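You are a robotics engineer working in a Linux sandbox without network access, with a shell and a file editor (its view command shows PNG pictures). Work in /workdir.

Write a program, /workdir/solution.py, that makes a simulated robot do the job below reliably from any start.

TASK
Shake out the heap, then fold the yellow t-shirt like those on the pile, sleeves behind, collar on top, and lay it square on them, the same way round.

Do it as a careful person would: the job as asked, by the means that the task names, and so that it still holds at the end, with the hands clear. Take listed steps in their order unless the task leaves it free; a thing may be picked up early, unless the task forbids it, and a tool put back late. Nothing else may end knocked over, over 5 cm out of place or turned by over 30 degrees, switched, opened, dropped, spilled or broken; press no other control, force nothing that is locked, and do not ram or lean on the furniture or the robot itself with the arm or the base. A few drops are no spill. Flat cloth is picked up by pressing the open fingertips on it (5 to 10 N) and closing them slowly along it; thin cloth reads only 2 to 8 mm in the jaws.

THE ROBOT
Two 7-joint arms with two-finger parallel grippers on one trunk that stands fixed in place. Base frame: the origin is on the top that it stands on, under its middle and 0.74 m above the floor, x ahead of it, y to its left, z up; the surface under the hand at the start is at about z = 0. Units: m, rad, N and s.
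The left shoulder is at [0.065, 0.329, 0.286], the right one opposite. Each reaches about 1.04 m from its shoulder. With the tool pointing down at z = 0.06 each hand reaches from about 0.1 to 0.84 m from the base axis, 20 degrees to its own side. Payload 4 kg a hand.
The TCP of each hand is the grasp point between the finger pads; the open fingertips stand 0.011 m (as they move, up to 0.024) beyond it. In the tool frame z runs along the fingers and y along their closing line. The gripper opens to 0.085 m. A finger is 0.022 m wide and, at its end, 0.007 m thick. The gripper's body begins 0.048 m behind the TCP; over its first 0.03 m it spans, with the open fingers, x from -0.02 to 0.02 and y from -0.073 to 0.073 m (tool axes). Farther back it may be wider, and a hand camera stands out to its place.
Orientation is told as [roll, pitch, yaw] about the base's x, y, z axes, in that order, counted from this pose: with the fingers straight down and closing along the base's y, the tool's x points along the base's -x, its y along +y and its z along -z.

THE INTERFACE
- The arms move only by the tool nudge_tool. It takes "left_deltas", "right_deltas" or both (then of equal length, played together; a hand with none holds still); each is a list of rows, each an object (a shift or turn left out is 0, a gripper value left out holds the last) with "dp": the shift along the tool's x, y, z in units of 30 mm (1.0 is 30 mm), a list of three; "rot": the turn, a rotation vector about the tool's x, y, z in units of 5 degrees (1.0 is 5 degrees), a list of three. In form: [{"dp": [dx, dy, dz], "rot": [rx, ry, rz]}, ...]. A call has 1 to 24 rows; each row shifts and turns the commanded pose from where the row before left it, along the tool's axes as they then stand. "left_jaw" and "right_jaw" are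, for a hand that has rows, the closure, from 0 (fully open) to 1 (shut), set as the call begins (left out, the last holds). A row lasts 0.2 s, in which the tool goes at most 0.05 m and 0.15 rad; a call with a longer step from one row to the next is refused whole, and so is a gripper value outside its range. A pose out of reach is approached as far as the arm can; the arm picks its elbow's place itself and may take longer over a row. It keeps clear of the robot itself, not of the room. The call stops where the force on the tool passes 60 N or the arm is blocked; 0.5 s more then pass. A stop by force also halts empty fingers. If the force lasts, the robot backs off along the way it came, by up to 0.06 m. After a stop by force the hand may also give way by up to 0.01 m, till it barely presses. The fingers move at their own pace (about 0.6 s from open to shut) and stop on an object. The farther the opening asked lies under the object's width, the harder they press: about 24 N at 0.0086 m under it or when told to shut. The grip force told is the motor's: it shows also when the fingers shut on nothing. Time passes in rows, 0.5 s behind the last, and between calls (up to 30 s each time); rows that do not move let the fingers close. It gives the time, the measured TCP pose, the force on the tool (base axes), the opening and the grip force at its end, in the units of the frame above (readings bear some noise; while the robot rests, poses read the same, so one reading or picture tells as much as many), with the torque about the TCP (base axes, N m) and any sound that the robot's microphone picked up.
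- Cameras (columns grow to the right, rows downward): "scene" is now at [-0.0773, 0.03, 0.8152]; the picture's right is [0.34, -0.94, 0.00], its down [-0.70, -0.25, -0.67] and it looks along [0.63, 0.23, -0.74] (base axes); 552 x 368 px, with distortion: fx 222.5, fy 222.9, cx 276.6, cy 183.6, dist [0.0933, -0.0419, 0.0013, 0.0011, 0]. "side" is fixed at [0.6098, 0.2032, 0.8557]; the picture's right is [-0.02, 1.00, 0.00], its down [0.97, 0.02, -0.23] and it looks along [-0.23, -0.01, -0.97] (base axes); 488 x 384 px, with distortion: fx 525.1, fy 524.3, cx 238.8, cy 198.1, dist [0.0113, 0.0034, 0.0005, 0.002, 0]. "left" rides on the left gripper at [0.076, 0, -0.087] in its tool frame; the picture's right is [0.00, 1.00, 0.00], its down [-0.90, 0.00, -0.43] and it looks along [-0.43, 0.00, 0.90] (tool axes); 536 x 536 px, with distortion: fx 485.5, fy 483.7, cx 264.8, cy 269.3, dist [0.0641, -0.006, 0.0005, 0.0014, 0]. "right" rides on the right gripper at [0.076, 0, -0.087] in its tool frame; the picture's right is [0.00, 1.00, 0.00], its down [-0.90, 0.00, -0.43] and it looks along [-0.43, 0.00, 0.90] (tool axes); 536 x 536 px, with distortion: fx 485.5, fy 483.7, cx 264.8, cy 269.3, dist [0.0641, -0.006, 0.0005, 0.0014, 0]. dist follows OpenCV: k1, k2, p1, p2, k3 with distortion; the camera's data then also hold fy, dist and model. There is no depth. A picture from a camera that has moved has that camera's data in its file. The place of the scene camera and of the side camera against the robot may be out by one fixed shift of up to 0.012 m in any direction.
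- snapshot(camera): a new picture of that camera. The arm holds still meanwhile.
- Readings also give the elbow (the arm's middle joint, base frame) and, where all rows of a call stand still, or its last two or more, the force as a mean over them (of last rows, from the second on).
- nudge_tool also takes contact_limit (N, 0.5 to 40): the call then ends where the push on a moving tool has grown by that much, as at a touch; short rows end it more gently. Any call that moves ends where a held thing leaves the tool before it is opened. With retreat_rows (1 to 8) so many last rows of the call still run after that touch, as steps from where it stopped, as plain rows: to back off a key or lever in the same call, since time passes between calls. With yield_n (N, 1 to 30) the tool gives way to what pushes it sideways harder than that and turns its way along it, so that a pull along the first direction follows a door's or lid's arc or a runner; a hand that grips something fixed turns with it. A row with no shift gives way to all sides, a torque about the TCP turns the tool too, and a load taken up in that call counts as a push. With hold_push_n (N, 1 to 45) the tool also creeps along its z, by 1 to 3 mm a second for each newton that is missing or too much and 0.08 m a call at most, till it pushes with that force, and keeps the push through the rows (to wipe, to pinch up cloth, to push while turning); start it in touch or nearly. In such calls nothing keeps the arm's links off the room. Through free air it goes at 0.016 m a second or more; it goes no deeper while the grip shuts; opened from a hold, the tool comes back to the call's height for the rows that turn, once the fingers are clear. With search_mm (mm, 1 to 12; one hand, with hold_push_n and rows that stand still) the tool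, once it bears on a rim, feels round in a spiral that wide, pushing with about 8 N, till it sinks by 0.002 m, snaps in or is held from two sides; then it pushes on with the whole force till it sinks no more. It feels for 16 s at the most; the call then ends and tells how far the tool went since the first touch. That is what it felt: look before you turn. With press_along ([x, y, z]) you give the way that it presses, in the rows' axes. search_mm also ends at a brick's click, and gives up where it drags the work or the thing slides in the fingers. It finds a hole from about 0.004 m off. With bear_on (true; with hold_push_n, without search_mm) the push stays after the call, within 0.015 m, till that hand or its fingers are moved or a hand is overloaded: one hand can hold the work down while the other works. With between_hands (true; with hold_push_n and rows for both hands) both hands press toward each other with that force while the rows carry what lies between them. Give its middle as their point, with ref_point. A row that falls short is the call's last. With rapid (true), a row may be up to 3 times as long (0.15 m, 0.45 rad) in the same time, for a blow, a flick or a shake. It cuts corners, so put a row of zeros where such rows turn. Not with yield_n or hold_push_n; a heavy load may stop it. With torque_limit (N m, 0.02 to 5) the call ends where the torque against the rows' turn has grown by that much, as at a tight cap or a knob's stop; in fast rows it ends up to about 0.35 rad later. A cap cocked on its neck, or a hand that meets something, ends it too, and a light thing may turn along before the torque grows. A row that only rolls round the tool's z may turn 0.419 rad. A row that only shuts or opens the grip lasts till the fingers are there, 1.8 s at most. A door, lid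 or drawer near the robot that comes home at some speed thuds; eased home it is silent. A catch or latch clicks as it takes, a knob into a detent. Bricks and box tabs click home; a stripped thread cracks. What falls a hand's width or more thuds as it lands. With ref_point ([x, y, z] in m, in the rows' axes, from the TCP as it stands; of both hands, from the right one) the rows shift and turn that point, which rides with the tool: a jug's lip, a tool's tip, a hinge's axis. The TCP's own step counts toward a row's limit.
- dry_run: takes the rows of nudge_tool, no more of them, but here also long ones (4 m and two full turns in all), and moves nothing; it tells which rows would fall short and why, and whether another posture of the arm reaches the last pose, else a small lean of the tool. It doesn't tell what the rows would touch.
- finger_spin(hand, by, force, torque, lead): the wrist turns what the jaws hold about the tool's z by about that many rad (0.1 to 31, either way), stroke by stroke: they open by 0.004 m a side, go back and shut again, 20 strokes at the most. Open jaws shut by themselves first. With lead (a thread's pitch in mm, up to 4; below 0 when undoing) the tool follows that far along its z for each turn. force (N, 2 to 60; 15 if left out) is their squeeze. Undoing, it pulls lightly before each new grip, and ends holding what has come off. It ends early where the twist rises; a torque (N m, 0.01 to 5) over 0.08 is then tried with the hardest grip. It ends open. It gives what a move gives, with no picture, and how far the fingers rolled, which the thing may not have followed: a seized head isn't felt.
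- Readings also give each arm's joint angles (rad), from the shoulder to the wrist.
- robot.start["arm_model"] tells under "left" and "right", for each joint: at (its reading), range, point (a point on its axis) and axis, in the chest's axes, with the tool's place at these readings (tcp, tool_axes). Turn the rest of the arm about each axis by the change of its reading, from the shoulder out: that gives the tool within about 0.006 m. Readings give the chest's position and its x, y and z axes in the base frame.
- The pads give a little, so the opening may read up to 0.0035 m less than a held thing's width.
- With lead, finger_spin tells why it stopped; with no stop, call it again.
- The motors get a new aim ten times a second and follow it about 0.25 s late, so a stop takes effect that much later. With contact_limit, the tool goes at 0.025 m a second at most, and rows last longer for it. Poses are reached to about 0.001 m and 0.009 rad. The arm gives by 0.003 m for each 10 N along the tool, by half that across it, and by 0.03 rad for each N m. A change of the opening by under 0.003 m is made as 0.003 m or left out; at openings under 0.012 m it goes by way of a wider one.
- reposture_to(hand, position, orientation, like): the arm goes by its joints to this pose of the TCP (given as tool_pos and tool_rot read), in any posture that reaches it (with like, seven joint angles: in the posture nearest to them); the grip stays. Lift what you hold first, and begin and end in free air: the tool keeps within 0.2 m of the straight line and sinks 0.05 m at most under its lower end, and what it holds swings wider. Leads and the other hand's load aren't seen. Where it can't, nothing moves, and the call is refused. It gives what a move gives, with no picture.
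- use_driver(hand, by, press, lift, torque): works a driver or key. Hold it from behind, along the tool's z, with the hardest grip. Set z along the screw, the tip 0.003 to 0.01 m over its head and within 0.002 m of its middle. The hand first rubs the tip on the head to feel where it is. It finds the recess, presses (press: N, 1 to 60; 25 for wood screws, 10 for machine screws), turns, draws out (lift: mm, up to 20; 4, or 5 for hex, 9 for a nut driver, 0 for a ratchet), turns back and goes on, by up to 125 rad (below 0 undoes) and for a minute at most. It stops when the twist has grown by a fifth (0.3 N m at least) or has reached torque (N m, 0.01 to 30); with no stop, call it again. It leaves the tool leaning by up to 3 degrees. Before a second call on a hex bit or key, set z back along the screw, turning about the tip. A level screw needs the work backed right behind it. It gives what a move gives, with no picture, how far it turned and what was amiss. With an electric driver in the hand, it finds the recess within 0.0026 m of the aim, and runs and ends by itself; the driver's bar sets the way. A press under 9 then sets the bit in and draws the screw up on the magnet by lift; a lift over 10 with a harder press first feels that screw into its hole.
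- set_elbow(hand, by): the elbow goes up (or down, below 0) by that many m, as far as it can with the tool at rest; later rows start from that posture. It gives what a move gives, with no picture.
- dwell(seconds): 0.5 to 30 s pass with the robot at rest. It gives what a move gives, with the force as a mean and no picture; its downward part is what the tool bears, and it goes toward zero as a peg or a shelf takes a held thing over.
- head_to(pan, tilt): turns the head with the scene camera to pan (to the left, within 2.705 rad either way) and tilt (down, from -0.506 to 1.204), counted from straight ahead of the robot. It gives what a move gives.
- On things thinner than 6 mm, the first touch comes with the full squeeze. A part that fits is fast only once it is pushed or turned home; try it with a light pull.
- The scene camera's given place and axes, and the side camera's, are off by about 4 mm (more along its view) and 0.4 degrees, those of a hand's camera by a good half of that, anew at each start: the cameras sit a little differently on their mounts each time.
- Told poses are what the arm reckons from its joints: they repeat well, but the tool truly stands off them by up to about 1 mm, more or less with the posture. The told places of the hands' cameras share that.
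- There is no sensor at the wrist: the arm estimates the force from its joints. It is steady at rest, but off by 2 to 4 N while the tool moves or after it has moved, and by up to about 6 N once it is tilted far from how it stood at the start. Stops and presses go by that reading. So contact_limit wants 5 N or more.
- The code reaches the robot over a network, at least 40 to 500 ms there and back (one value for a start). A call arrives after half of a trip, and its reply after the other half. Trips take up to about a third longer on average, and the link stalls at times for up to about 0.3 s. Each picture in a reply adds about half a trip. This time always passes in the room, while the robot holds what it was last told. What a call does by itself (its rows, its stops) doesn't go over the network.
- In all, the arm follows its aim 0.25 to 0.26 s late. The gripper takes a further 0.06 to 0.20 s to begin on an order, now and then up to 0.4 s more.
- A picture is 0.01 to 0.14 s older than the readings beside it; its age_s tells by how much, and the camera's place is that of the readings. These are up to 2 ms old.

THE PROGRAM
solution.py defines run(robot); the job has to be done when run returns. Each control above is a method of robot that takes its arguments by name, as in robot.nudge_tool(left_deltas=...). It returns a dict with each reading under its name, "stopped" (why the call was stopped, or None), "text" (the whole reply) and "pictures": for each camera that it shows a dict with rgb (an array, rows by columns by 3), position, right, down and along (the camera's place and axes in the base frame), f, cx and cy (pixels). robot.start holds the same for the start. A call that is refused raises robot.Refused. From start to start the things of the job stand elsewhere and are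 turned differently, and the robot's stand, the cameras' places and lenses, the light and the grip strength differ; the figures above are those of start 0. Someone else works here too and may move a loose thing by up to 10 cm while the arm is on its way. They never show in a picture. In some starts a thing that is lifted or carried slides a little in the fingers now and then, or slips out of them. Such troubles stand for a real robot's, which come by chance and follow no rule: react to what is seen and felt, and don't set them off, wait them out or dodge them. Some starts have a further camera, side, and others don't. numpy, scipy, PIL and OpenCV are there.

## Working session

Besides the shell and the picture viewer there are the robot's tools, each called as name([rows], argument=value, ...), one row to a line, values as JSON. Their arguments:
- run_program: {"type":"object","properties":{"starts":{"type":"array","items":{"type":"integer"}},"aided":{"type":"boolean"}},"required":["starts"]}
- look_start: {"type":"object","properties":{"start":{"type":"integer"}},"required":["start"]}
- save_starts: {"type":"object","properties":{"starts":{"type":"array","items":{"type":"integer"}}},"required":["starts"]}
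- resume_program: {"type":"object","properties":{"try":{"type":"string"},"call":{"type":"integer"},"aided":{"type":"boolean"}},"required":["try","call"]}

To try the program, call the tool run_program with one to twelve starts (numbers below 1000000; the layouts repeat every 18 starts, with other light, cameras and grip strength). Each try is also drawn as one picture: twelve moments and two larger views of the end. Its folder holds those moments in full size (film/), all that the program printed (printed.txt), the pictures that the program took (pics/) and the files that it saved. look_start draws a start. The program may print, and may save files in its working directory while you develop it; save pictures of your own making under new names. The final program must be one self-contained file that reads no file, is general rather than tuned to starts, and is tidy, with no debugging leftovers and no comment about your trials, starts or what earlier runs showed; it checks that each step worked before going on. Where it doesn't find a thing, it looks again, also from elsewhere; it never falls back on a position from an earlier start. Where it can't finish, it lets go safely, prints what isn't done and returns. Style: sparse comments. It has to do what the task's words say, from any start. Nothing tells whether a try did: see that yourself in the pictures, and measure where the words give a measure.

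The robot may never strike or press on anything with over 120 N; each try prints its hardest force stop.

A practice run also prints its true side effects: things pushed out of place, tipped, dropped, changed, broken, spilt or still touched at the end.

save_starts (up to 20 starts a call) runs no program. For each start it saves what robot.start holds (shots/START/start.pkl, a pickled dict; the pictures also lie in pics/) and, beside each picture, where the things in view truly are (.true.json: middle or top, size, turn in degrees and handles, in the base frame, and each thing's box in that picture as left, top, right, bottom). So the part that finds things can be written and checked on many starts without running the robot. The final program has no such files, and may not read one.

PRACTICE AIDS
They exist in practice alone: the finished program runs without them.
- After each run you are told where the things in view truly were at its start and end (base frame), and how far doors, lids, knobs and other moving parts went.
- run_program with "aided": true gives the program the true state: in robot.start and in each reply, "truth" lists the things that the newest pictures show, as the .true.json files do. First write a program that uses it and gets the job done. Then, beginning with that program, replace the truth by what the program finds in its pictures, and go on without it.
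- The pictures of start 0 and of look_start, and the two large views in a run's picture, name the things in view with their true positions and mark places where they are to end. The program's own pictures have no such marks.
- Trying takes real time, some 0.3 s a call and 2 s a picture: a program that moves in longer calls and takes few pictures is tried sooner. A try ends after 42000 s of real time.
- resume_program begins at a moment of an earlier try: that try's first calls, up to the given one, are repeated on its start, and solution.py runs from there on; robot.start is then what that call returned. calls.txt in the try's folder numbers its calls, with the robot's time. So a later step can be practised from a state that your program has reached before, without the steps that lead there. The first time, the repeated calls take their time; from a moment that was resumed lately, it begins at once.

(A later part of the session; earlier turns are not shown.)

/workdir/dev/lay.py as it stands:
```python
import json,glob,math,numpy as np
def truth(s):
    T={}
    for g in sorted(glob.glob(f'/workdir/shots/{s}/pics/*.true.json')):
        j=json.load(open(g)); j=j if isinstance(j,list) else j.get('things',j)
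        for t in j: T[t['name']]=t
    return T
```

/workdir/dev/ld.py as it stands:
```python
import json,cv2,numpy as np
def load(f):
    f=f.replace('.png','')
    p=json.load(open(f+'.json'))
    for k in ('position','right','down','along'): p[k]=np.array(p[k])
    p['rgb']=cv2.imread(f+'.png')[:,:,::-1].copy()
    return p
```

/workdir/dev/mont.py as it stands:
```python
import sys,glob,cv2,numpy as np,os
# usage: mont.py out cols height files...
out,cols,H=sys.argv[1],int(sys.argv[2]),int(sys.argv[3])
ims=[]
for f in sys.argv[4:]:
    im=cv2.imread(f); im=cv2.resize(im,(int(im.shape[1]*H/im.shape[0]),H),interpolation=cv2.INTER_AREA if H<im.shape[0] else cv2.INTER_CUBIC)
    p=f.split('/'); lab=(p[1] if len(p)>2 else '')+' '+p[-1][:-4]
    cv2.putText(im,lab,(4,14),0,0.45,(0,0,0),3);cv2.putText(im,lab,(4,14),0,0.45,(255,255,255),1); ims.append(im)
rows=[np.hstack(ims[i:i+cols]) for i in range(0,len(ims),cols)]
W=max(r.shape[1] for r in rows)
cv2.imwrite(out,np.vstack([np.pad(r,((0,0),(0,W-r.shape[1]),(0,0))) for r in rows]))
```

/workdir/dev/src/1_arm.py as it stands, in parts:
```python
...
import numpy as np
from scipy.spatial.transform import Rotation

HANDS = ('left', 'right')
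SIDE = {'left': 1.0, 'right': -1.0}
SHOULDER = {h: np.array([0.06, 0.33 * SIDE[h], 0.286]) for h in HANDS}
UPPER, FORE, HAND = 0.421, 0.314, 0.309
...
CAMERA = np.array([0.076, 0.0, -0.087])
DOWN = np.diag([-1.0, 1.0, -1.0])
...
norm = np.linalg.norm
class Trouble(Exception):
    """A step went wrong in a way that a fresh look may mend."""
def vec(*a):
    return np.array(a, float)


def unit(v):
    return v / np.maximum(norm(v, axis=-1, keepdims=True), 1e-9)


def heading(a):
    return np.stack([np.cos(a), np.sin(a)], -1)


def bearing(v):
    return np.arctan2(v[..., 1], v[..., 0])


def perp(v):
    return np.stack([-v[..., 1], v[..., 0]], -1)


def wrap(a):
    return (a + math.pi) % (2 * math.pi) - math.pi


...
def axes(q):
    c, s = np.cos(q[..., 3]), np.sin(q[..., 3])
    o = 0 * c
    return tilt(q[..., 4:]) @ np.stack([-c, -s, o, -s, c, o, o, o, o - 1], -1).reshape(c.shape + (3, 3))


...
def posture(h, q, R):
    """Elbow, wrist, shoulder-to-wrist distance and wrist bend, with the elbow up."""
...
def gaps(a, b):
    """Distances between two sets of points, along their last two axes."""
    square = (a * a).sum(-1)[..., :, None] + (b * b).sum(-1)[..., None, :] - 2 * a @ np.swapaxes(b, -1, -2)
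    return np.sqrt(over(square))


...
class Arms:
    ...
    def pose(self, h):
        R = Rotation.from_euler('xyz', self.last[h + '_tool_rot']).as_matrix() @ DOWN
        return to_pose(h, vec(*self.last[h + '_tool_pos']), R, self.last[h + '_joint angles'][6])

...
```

```bash
cd /workdir; cat runs/007_start21/log.txt | cut -c1-170; ls runs/007_start21/pics | grep png | tr '\n' ' '; python3 dev/mont.py dev/v/a.png 6 310 $(for s in 19 21 32; do ls runs/007_start$s/pics/*{left,right}.png | grep -v 000_ | sort; done)
```

```text
# 0.14800000000000002
1 [3.3|14] nudge look/travel 11
      l [0.3195, 0.5252, 0.4739] [200, 24, -5] F[0.7, -0.8, 0.2] w0.085 q[-2.08, -0.17, -0.82, 1.51, -0.56, 1.69, 0.84]
      r [0.3802, -0.2236, 0.4726] [-150, 15, 20] F[1.2, 1.1, 0.1] w0.085 q[-0.25, -0.16, -0.2, 1.57, -0.39, 1.48, 0.56]
2 [7.0|29] repos look/raise_elbows 0
      l [0.3199, 0.5246, 0.4741] [199, 24, -5] F[0.2, 0.0, -0.3] w0.085 q[-0.93, -0.12, 0.09, 1.53, -0.4, 1.58, 0.64]
      r [0.3803, -0.2233, 0.4723] [-150, 15, 20] F[1.3, 1.1, 0.1] w0.085 q[-0.25, -0.16, -0.2, 1.57, -0.39, 1.48, 0.56]
   truth [0.502, 0.165, 0.032] [[0.423, 0.171, 0.001], [0.496, 0.169, 0.001], [0.538, 0.06, 0.001], [0.459, 0.249, 0.001]] [0.582, 0.13, 0.005] 0.2 0.111
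3 snap left
4 snap right
5 snap scene
# 0.242
6 [10.8|53] nudge look/travel 11
      l [0.2453, -0.0644, 0.3872] [113, 10, -31] F[-0.2, -0.2, -1.7] w0.085 q[-0.19, -0.17, -1.03, 1.82, -0.45, 0.9, 0.49]
      r [0.3013, -0.2328, 0.388] [-105, -1, 33] F[0.6, 0.9, -0.3] w0.085 q[-0.27, -0.12, 0.01, 1.87, -0.54, 1.59, 1.63]
7 [13.8|65] repos look/raise_elbows 0
      l [0.2418, -0.0647, 0.3852] [113, 10, -31] F[0.4, -1.3, 0.3] w0.085 q[0.66, -0.09, -0.35, 1.85, -0.22, 0.83, 0.25]
      r [0.3015, -0.2329, 0.3879] [-105, -1, 33] F[0.6, 0.9, -0.3] w0.085 q[-0.27, -0.12, 0.01, 1.87, -0.54, 1.59, 1.62]
8 snap left
9 snap right
# 0.05000000000000002
10 [17.0|82] nudge look/travel 5
      l [0.4745, 0.2298, 0.4685] [161, 24, -15] F[0.0, -0.2, 1.3] w0.085 q[0.25, -0.06, 0.17, 1.52, -0.23, 1.24, 0.28]
      r [0.4817, 0.0276, 0.4667] [-135, 18, 32] F[0.5, 0.2, -1.1] w0.085 q[0.27, 0.19, -0.33, 1.34, -0.26, 1.06, 0.27]
11 snap left
12 snap right
000_left.png 000_right.png 000_scene.png 000_side.png 004_left.png 005_right.png 006_scene.png 010_left.png 011_right.png 013_left.png 014_right.png 
```

View /workdir/dev/v/a.png

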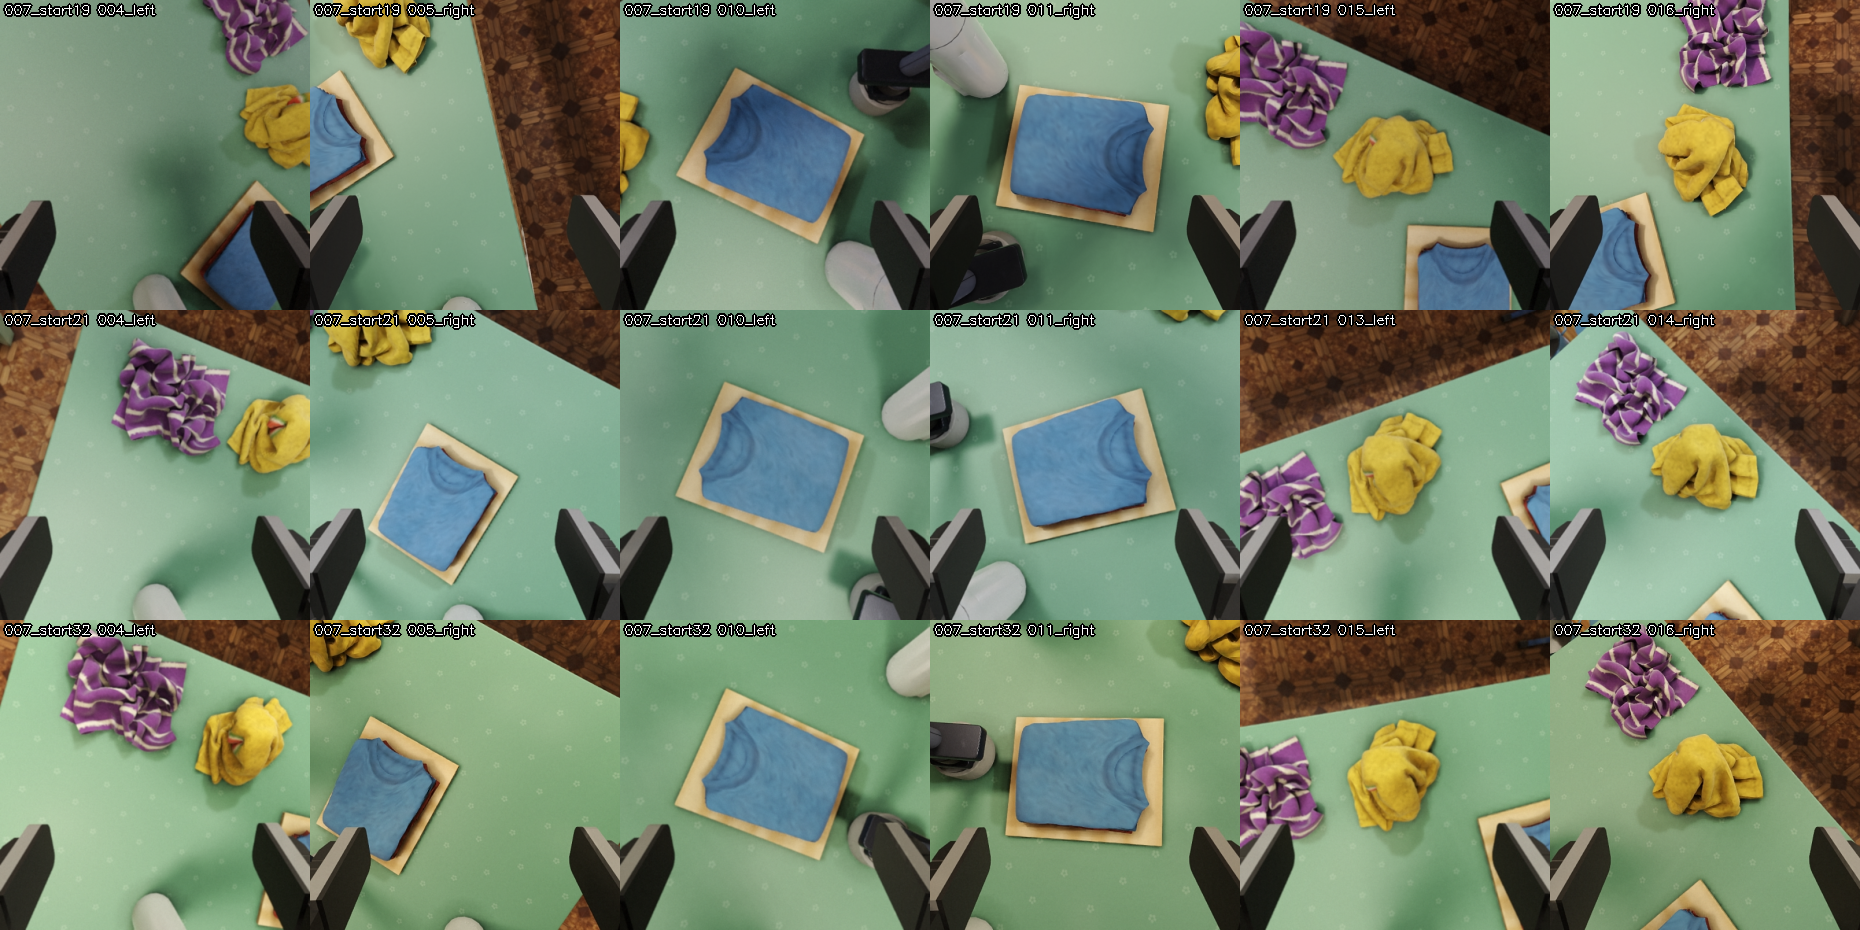

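```bash
cd /workdir/dev; cat > src/2_see.py <<'E'


# Pictures are resampled onto a level plane, as maps whose rows run along x and whose columns run along y.

CELL = 0.002
CORNER = vec(-0.1, -0.7)
GRID = CORNER + CELL * np.stack(np.meshgrid(np.arange(560), np.arange(760), indexing='ij'), -1)


def project(picture, points):
    d = points - np.asarray(picture['position'])
    depth = d @ np.asarray(picture['along'])
    x, y = (d @ np.asarray(picture[k]) / np.maximum(depth, 1e-3) for k in ('right', 'down'))
    k1, k2, p1, p2, k3 = picture.get('dist', [0] * 5)
    r2 = np.minimum(x * x + y * y, 3.0)
    scale = 1 + r2 * (k1 + r2 * (k2 + r2 * k3))
    u = picture['f'] * (x * scale + 2 * p1 * x * y + p2 * (r2 + 2 * x * x)) + picture['cx']
    v = picture.get('fy', picture['f']) * (y * scale + p1 * (r2 + 2 * y * y) + 2 * p2 * x * y) + picture['cy']
    return np.where((r2 < 2.6)[..., None], np.stack([u, v], -1), -100.0), depth


def disc(radius):
    n = 2 * int(round(radius / CELL)) + 1
    return cv2.getStructuringElement(cv2.MORPH_ELLIPSE, (n, n))


def grown(mask, radius):
    return cv2.distanceTransform((~mask).astype(np.uint8), cv2.DIST_L2, 5) * CELL <= radius


def opened(mask, radius):
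    return cv2.morphologyEx(mask.astype(np.uint8), cv2.MORPH_OPEN, disc(radius)) > 0


def closed(mask, radius):
    return cv2.morphologyEx(mask.astype(np.uint8), cv2.MORPH_CLOSE, disc(radius)) > 0


def blob(mask):
    """The largest patch of the mask, with its holes filled."""
    contours, _ = cv2.findContours(mask.astype(np.uint8), cv2.RETR_EXTERNAL, cv2.CHAIN_APPROX_NONE)
    out = np.zeros(mask.shape, np.uint8)
    if contours:
        cv2.drawContours(out, [max(contours, key=cv2.contourArea)], 0, 1, -1)
    return out > 0


def outline(mask):
    contours, _ = cv2.findContours(mask.astype(np.uint8), cv2.RETR_EXTERNAL, cv2.CHAIN_APPROX_NONE)
    return CORNER + CELL * max(contours, key=cv2.contourArea)[:, 0, ::-1]


def polygon(points):
    out = np.zeros(GRID.shape[:2], np.uint8)
    cv2.fillPoly(out, [np.int32(np.round((points - CORNER) / CELL))[:, ::-1].copy()], 1)
    return out > 0


def sample(chart, points):
    i, j = np.moveaxis(np.int32(np.round((points - CORNER) / CELL)), -1, 0)
    return chart[np.clip(i, 0, chart.shape[0] - 1), np.clip(j, 0, chart.shape[1] - 1)]


def area(mask):
    return mask.sum() * CELL ** 2


class View:
    """One picture, without the parts that the robot hides."""

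    def __init__(self, camera, picture, readings):
        self.camera, self.picture, self.maps = camera, picture, {}
        rows, columns = picture['rgb'].shape[:2]
        self.clear = np.zeros((rows, columns), np.uint8)
        self.clear[2:-2, 2:-2] = 1
        if camera in HANDS:
            v, u = np.mgrid[:rows, :columns]
            self.clear[(v - picture['cy'] > 0.12 * picture['f']) & (np.abs(u - picture['cx']) > 0.32 * picture['f'])] = 0
        for h in HANDS:
            tcp, elbow = vec(*readings[h + '_tool_pos']), vec(*readings[h + '_elbow'])
            R = Rotation.from_euler('xyz', readings[h + '_tool_rot']).as_matrix() @ DOWN
            wrist = tcp - HAND * R[:, 2]
            parts = [(SHOULDER[h] * vec(1, 1, 0), SHOULDER[h], 0.06), (SHOULDER[h], elbow, 0.07), (elbow, wrist, 0.06)]
            if h != camera:
                parts += [(wrist, tcp, 0.075), (tcp + R @ CAMERA, tcp + R @ CAMERA - 0.04 * R[:, 2], 0.06)]
            for a, b, radius in parts:
                for pixel, depth in zip(*project(picture, np.linspace(a, b, 16))):
                    if depth > 0.1 and pixel[0] != -100:
                        cv2.circle(self.clear, tuple(int(c) for c in pixel), int(picture['f'] * radius / depth), 0, -1)

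    def on(self, z):
        """Hue, saturation and value on the plane at height z, and where they are seen."""
        if z not in self.maps:
            pixels = project(self.picture, np.dstack([GRID, np.full(GRID.shape[:2], z)]))[0].astype(np.float32)
            rgb = cv2.GaussianBlur(np.ascontiguousarray(self.picture['rgb']), (0, 0), 0.7)
            rgb = cv2.remap(rgb, pixels, None, cv2.INTER_LINEAR).astype(np.float32) / 255
            seen = cv2.remap(self.clear, pixels, None, cv2.INTER_NEAREST) > 0
            self.maps = {z: (*cv2.split(cv2.cvtColor(rgb, cv2.COLOR_RGB2HSV)), seen)}
        return self.maps[z]


def green(hue, sat, val):
    return (hue > 72) & (hue < 178) & (sat > 0.06) & (val > 0.08)


def blue(hue, sat, val):
    return (hue > 190) & (hue < 232) & (sat > 0.25) & (val > 0.1)


def red(hue, sat, val):
    return ((hue < 17) | (hue > 345)) & (sat > 0.5) & (val > 0.35)


def yellow(hue, sat, val):
    """Cloth is told from wood and floor by comparison with the picture's strongest yellow."""
    sure = (hue > 34) & (hue < 60) & (sat > 0.56) & (val > 0.3)
    usual, full = (np.median(hue[sure]), np.percentile(sat[sure], 65)) if sure.sum() > 500 else (45, 0.78)
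    return (hue > usual - 12) & (hue < usual + 16) & (sat > 0.76 * full) & (val > 0.1)


def vote(views, colour, z):
    """The share of the views that see the colour at each place, and where any sees; hand cameras come first."""
    count, total = np.zeros((2,) + GRID.shape[:2], np.float32)
    for view in views:
        *hsv, seen = view.on(z)
        weight = seen * (1.0 if view.camera in HANDS else 0.01)
        count += weight * colour(*hsv)
        total += weight
    return count / np.maximum(total, 1e-6), total > 0


def find_table(views):
    """The outline of the top, and where it lies bare."""
    bare = opened(vote(views, green, 0.0)[0] > 0.4, 0.008)
    if area(bare) < 0.1:
        return None, None
    top = polygon(cv2.convexHull(outline(blob(closed(bare, 0.02))).astype(np.float32))[:, 0])
    return top, bare & top


class Cloth:
    """The yellow shirt's shape as seen from above."""

    def __init__(self, views, within, z=0.003):
        share, seen = vote(views, yellow, z)
        mask = opened(cv2.GaussianBlur(share * within, (0, 0), 1.0) > 0.55, 0.002)
        motif = (vote(views, red, z)[0] > 0.4) & blob(closed(mask, 0.03))
        self.mask = blob(closed(mask | grown(motif, 0.008), 0.004) if motif.any() else mask)
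        self.area = area(self.mask)
        if self.area < 0.015:
            raise Trouble('the yellow t-shirt is not in sight')
        self.motif = area(motif & self.mask)
        self.outline = outline(self.mask)
        self.middle = GRID[self.mask].mean(0)
        self.whole = area(grown(self.mask, 0.006) & ~seen) < 0.0004

    def covers(self, points):
        return sample(self.mask, points)

    def edge(self, start, way, length):
        """The last point of the cloth on a ray, or None."""
        points = start + np.arange(0, length, 0.001)[:, None] * way
        inside = np.flatnonzero(self.covers(points))
        return points[inside[-1]] if len(inside) else None

    def tip(self, near, way, radius):
        """The point of the outline about a place that lies farthest along a way."""
        points = self.outline[norm(self.outline - near, axis=1) < radius]
        return points[np.argmax(points @ way)] if len(points) else near


def box(points, way):
    """Middle, length along the way and width of the points' bounding box."""
    along, across = points @ way, points @ perp(way)
    middle = (along.max() + along.min()) / 2 * way + (across.max() + across.min()) / 2 * perp(way)
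    return middle, np.ptp(along), np.ptp(across)


def long_axis(points):
    angles = np.arange(0, math.pi, 0.005)
    a, b = np.ptp(points @ heading(angles).T, axis=0), np.ptp(points @ perp(heading(angles)).T, axis=0)
    return heading(angles[np.argmin(np.where(a >= b, a * b, np.inf))])


class Pile:
    """The top shirt of the pile: its height, middle, size and the way that its collar points."""

    def __init__(self, views, top=None):
        if top is None:
            heights = np.arange(0.02, 0.091, 0.01)
            blur = [self.blur(views, z) for z in heights]
            i = int(np.clip(np.argmin(blur), 1, len(heights) - 2))
            bend = blur[i - 1] + blur[i + 1] - 2 * blur[i]
            top = heights[i] + 0.005 * np.clip((blur[i - 1] - blur[i + 1]) / max(bend, 1e-9), -1, 1) + 0.008
        self.top = top
        self.mask = blob(opened(vote(views, blue, top - 0.008)[0] > 0.4, 0.004))
        if not 0.02 < area(self.mask) < 0.08:
            raise Trouble('the pile is not in sight')
        points = outline(self.mask)
        way = long_axis(points)
        self.middle, self.length, self.width = box(points, way)
        ends = [self.notch(points, way * s) for s in (1, -1)]
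        self.way = way if ends[0] > ends[1] else -way

    @staticmethod
    def blur(views, z):
        share = vote(views, blue, z)[0]
        return area((share > 0.2) & (share < 0.8) & grown(blob(share > 0.8), 0.03))

    def notch(self, points, way):
        """How far an end falls short of a straight edge; a collar has a dip and sloping shoulders."""
        along, across = (points - self.middle) @ way, (points - self.middle) @ perp(way)
        end = (along > 0.25 * self.length) & (np.abs(across) < 0.4 * self.width)
        return self.length / 2 - along[end].mean()

    def corners(self, margin):
        a, b = self.way * (self.length / 2 + margin), perp(self.way) * (self.width / 2 + margin)
        return self.middle + np.array([a + b, a - b, -a - b, -a + b])
E
cat > vl.py <<'E'
# load the views of a run with the readings from its log
import sys,glob,re,json,os
sys.path.insert(0,'/workdir/dev')
exec(''.join(open(f).read() for f in sorted(glob.glob('/workdir/dev/src/[1-7]*.py'))))
from ld import load
import lay
def views(run):
    pics=sorted(f for f in glob.glob(run+'/pics/*.png') if not os.path.basename(f).startswith('000_')); out=[]; rd={}; k=0; tag=''
    for line in open(run+'/log.txt'):
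        m=re.match(r'\s+([lr]) (\[.*?\]) (\[.*?\])',line)
        if m:
            h={'l':'left','r':'right'}[m[1]]; q=np.r_[json.loads(m[2]),np.radians(json.loads(m[3]))]; R=axes(q)
            rd=dict(rd); rd[h+'_tool_pos']=q[:3]; rd[h+'_tool_rot']=Rotation.from_matrix(R@DOWN).as_euler('xyz'); rd[h+'_elbow']=posture(h,q,R)[0]
        m=re.match(r'(\d+) snap (\w+)',line)
        if m and k<len(pics):
            v=View(m[2],load(pics[k]),rd); v.n=int(m[1]); v.file=pics[k]; v.tag=tag; out.append(v); k+=1
        m=re.match(r'\d+ \[.*?\] \w+ (\S*)',line)
        if m: tag=m[1]
    return out
def rgbmap(vs,z=0.003):
    acc=np.zeros(GRID.shape[:2]+(3,),np.float32); w=np.zeros(GRID.shape[:2],np.float32)
    for v in vs:
        H,S,V_,seen=v.on(z); k=seen*(1 if v.camera in HANDS else 0.01); acc+=cv2.cvtColor(np.dstack([H,S,V_]),cv2.COLOR_HSV2BGR)*k[...,None]; w+=k
    return (acc/np.maximum(w,1e-6)[...,None]*255).astype(np.uint8)
class Draw:
    def __init__(s,im,c,half,scale):
        s.c=np.array(c[:2]); s.half=half; s.k=scale/CELL; n=int(2*half*s.k)
        X,Y=np.meshgrid(s.c[0]+half-np.arange(n)/s.k,s.c[1]+half-np.arange(n)/s.k,indexing='ij')
        s.im=cv2.remap(im,((Y-CORNER[1])/CELL).astype(np.float32),((X-CORNER[0])/CELL).astype(np.float32),cv2.INTER_LINEAR)
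    def px(s,p): p=np.array(p)[...,:2]; return np.int32(np.round((s.c+s.half-p)*s.k))[...,::-1].copy()
    def line(s,p,col,closed=True): cv2.polylines(s.im,[s.px(p)],closed,col,1)
    def dot(s,p,col,r=3): cv2.circle(s.im,tuple(int(a) for a in s.px(p)),r,col,-1)
    def text(s,t,row=0): cv2.putText(s.im,t,(3,13+14*row),0,0.42,(0,0,0),3); cv2.putText(s.im,t,(3,13+14*row),0,0.42,(255,255,255),1)
def sheet(ims,cols,out='/workdir/dev/v/a.png'):
    ims=[d.im if isinstance(d,Draw) else d for d in ims]
    while len(ims)%cols: ims.append(ims[0]*0)
    cv2.imwrite(out,np.vstack([np.hstack(ims[i:i+cols]) for i in range(0,len(ims),cols)]))
E
cat > v1.py <<'E'
from vl import *
import time
ims=[]
for run in sorted(glob.glob('../runs/007*')):
    S=int(run.split('start')[1]); T=lay.truth(S%18); vs=views(run); t0=time.time()
    top,bare=find_table(vs); t1=time.time()
    P=Pile(vs[3:5]); t2=time.time(); C=Cloth(vs[5:7],grown(top,0.05)); t3=time.time()
    b=T['folded blue t-shirt']; yaw=[v for k,v in b.items() if 'yaw' in k or 'turn' in k][0]+90
    print(S,'pile err',((P.middle-b['centre'][:2])*1000).round(),'ang %.1f'%math.degrees(wrap(bearing(P.way)-math.radians(yaw))),'top %.3f L %.3f W %.3f'%(P.top,P.length,P.width),'notch',np.round([P.notch(outline(P.mask),P.way*s) for s in(1,-1)],3),'heap %.3f'%C.area,C.whole,'t %.1f %.1f %.1f'%(t1-t0,t2-t1,t3-t2))
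    d=Draw(rgbmap(vs[5:7]),C.middle,0.16,1.9); d.line(C.outline,(0,0,255)); d.text(str(S))
    for c in T['yellow t-shirt']['own_corners'][2:]: d.dot(c,(255,0,0))
    o=C.outline; D=gaps(o,o); i,j=np.unravel_index(D.argmax(),D.shape); d.dot(o[i],(255,255,255)); d.dot(o[j],(255,255,255)); d.text('%.3f'%D.max(),1)
    ims.append(d)
sheet(ims,6)
E
python3 v1.py
```

```text
18 pile err [-3.  0.] ang -0.1 top 0.056 L 0.218 W 0.181 notch [0.007 0.002] heap 0.029 True t 0.5 1.0 0.2
19 pile err [-1.  1.] ang 0.6 top 0.056 L 0.217 W 0.181 notch [0.007 0.002] heap 0.029 True t 0.3 0.8 0.1
20 pile err [4. 5.] ang 0.2 top 0.051 L 0.219 W 0.180 notch [0.007 0.002] heap 0.029 True t 0.3 0.8 0.1
21 pile err [-0. -1.] ang 1.4 top 0.050 L 0.220 W 0.181 notch [0.008 0.002] heap 0.028 True t 0.3 0.9 0.1
22 pile err [-2. -2.] ang 0.1 top 0.054 L 0.215 W 0.182 notch [0.007 0.002] heap 0.029 True t 0.3 0.9 0.1
23 pile err [1. 3.] ang 0.9 top 0.055 L 0.223 W 0.180 notch [0.007 0.002] heap 0.028 True t 0.3 0.9 0.2
25 pile err [-4.  0.] ang 0.9 top 0.055 L 0.218 W 0.183 notch [0.008 0.002] heap 0.030 True t 0.3 0.8 0.1
27 pile err [-1.  3.] ang 0.3 top 0.055 L 0.218 W 0.184 notch [0.007 0.002] heap 0.029 True t 0.3 0.9 0.2
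29 pile err [-1.  0.] ang 0.3 top 0.050 L 0.220 W 0.185 notch [0.008 0.002] heap 0.030 True t 0.4 1.0 0.1
30 pile err [1. 2.] ang 0.6 top 0.060 L 0.215 W 0.179 notch [0.007 0.002] heap 0.029 True t 0.3 0.8 0.1
32 pile err [-0.  0.] ang 0.4 top 0.037 L 0.225 W 0.186 notch [0.008 0.002] heap 0.029 True t 0.3 0.8 0.1
35 pile err [1. 2.] ang -0.2 top 0.058 L 0.217 W 0.182 notch [0.007 0.002] heap 0.029 True t 0.4 1.2 0.2
```

View /workdir/dev/v/a.png

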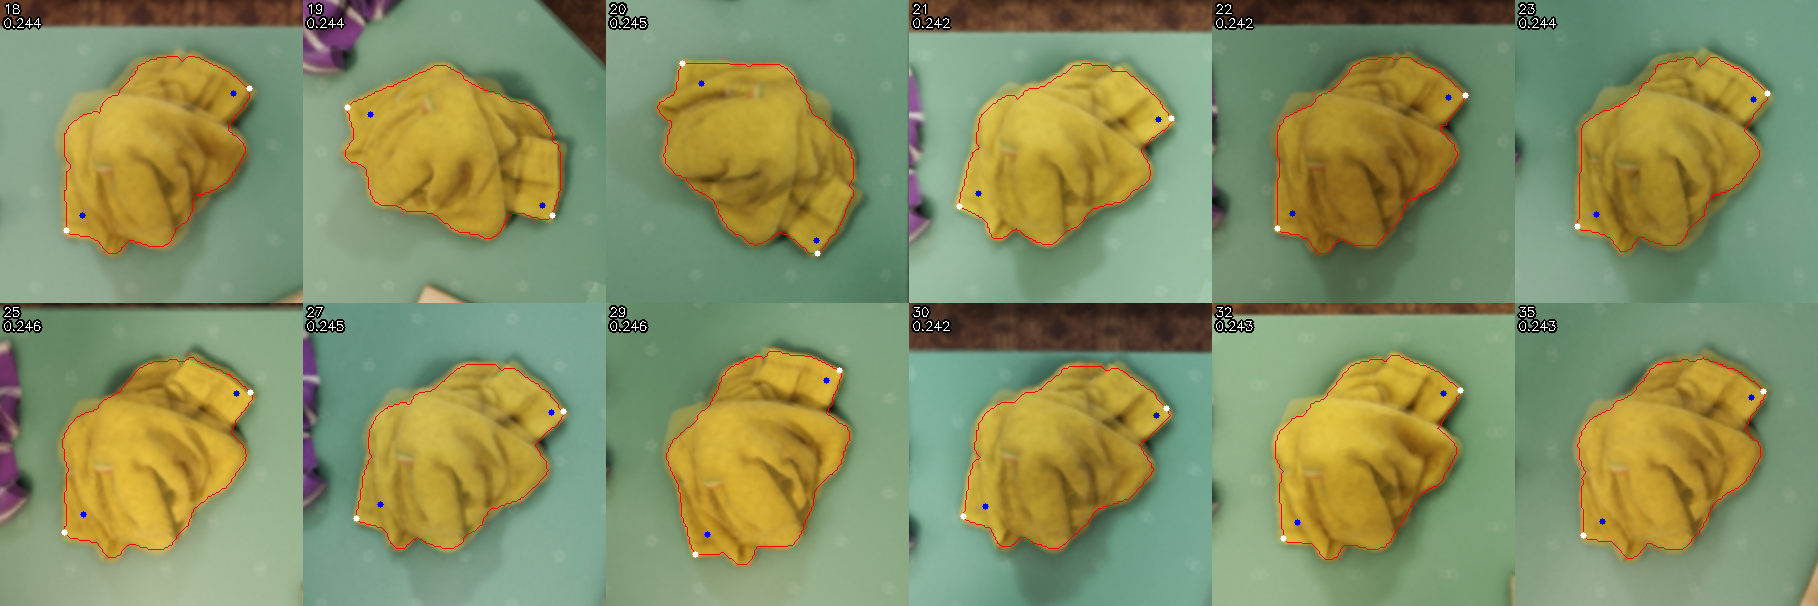

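```bash
cd /workdir/dev; sed -i 's/^from scipy.spatial.transform import Rotation$/from scipy.ndimage import map_coordinates\nfrom scipy.optimize import least_squares\nfrom scipy.spatial.transform import Rotation/' src/1_arm.py
cat > src/3_shape.py <<'E'


# The shirt's own frame: s runs from the hem to the collar, t across it.

LENGTH, HALF, SLEEVE = 0.436, 0.158, 0.21
TOP_EDGE = ([0, 0.03, 0.054, 0.064, 0.137, SLEEVE], LENGTH - vec(0.015, 0.011, 0, 0.01, 0.042, 0.07))


def top_edge(t):
    return np.interp(np.abs(t), *TOP_EDGE)


class Frame:
    """Where the shirt lies: the middle of its hem, and the way from the collar to the hem."""

    def __init__(self, hem, way):
        self.hem, self.way, self.across = hem, way, perp(way)

    def at(self, s, t=0.0):
        return self.hem - np.multiply.outer(s, self.way) + np.multiply.outer(t, self.across)

    def local(self, points):
        return (self.hem - points) @ self.way, (points - self.hem) @ self.across

    def fitted(self, cloth, folded=(), half=0.0):
        """The frame moved so that the shirt's edges fit the cloth; the folded sides lie at half."""
        inner = cv2.distanceTransform(cloth.mask.astype(np.uint8), cv2.DIST_L2, 5)
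        outer = cv2.distanceTransform((~cloth.mask).astype(np.uint8), cv2.DIST_L2, 5)
        distance = (outer - inner) * CELL
        edges = []
        for side in (1, -1):
            wide = half - 0.015 if side in folded else 0.135
            t, s = np.arange(0.005, wide, 0.01), np.arange(0.03, 0.22, 0.01)
            edges += [np.c_[0 * t, side * t], np.c_[top_edge(t), side * t]]
            if side not in folded:
                edges.append(np.c_[s, side * (HALF + 0.03 * s)])
            elif len(folded) == 2:
                edges.append(np.c_[1.8 * s, side * half + 0 * s])
        edges = np.concatenate(edges)

        def moved(x):
            way = heading(bearing(self.way) + x[2] / 0.2)
            return Frame(self.at(LENGTH / 2) + x[:2] + way * LENGTH / 2, way)

        def misfit(x):
            return map_coordinates(distance, ((moved(x).at(*edges.T) - CORNER) / CELL).T, order=1, mode='nearest')

        x = np.zeros(3)
        for scale in (0.015, 0.004):
            x = least_squares(lambda y: misfit(y - 1), x + 1, loss='soft_l1', f_scale=scale, diff_step=1e-3).x - 1
        return moved(x)

    def side(self, cloth, side, s):
        """How far the cloth reaches to one side at each s."""
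        points = [cloth.edge(self.at(a), side * self.across, 0.3) for a in np.atleast_1d(s)]
        return np.array([0.0 if p is None else side * self.local(p)[1] for p in points])

    def ends(self, cloth, t):
        """The least and the greatest s of the cloth at each t."""
        s = np.arange(-0.08, 0.55, 0.001)
        inside = [s[cloth.covers(self.at(s, a + 0 * s))] for a in np.atleast_1d(t)]
        return np.array([(a.min(), a.max()) if len(a) else (0.0, 0.0) for a in inside]).T


def corners(cloth):
    points = cv2.approxPolyDP(cloth.outline.astype(np.float32), 0.005, True)[:, 0].astype(float)
    ring = heading(np.arange(24) * math.pi / 12) * 0.025
    return points[cloth.covers(points[:, None] + ring).mean(1) < 0.45]


def find_hem(cloth, expected=None):
    """The straight edge between two square corners that is most like the hem, and how like it is."""
    best, found, points = 0.0, None, corners(cloth)
    t, s = np.linspace(-1, 1, 21), np.linspace(0.02, 0.15, 8)
    for i, a in enumerate(points):
        for b in points[:i]:
            half = norm(a - b) / 2
            if not 0.85 < half / HALF < 1.08:
                continue
            way = perp(unit(a - b))
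            frame = Frame((a + b) / 2, way * np.sign(way @ (a - cloth.middle)))
            edge = (cloth.covers(frame.at(0.018 + 0 * t, t * (half - 0.02)))
                    & ~cloth.covers(frame.at(-0.016 + 0 * t, t * half))).mean()
            sides = [(cloth.covers(frame.at(s, k * (half - 0.015 - 0.1 * s)))
                      & ~cloth.covers(frame.at(s, k * (half + 0.015 + 0.15 * s)))).mean() for k in (1, -1)]
            score = edge * (0.5 + 0.25 * sum(sides)) - 0.5 * abs(half / HALF - 1)
            if expected is not None and expected.way @ frame.way > 0.9 and norm(expected.hem - frame.hem) < 0.1:
                score += 0.15
            if score > best:
                best, found = score, frame
    return found, best


def lies_flat(cloth, frame):
    """Whether the body lies spread out with both sleeves beside it."""
    t, s = np.linspace(-0.12, 0.12, 13), np.arange(0.03, 0.21, 0.02)
    low, high = frame.ends(cloth, t)
    sides = np.array([frame.side(cloth, k, s) for k in (1, -1)])
    sleeves = [frame.side(cloth, k, np.arange(0.27, 0.38, 0.02)).max() for k in (1, -1)]
    return (np.abs(low).max() < 0.02 and np.abs(high - top_edge(t)).max() < 0.022
            and np.abs(sides - HALF - 0.03 * s).max() < 0.022 and min(sleeves) > 0.17)
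E
cat > v2.py <<'E'
from vl import *
import time
ims=[]; rd={h+k:v for h in HANDS for k,v in (('_tool_pos',[0,SIDE[h],0.3]),('_elbow',[0,SIDE[h],0.3]),('_tool_rot',[0,0,0]))}
for f in sorted(glob.glob('../runs/006*/pics/0[2-9]*side.png')):
    if 'start15/' in f and '024' not in f or 'start87/' in f: continue
    v=View('side',load(f),rd); top,bare=find_table([v]); C=Cloth([v],grown(top,0.02))
    t0=time.time(); F,sc=find_hem(C); d=Draw(rgbmap([v]),C.middle,0.28,0.83); d.line(C.outline,(0,0,255)); d.text(f.split('/')[2][4:]+' %.2f m%.0f'%(sc,C.motif*1e4))
    for c in corners(C): d.dot(c,(255,255,255),2)
    if F:
        G=F.fitted(C); d.text('%s A%.3f %.2fs'%(lies_flat(C,G),C.area,time.time()-t0),1); d.line([F.at(0,0.15),F.at(0,-0.15)],(255,0,0))
        if lies_flat(C,G):
            t=np.linspace(-.2,.2,41); d.line(np.r_[[G.at(0.25,-HALF-0.007),G.at(0,-HALF),G.at(0,HALF),G.at(0.25,HALF+0.007)],G.at(top_edge(t),-t)],(0,0,0))
    ims.append(d)
sheet(ims,8)
E
python3 v2.py
```

```text
(no output)
```

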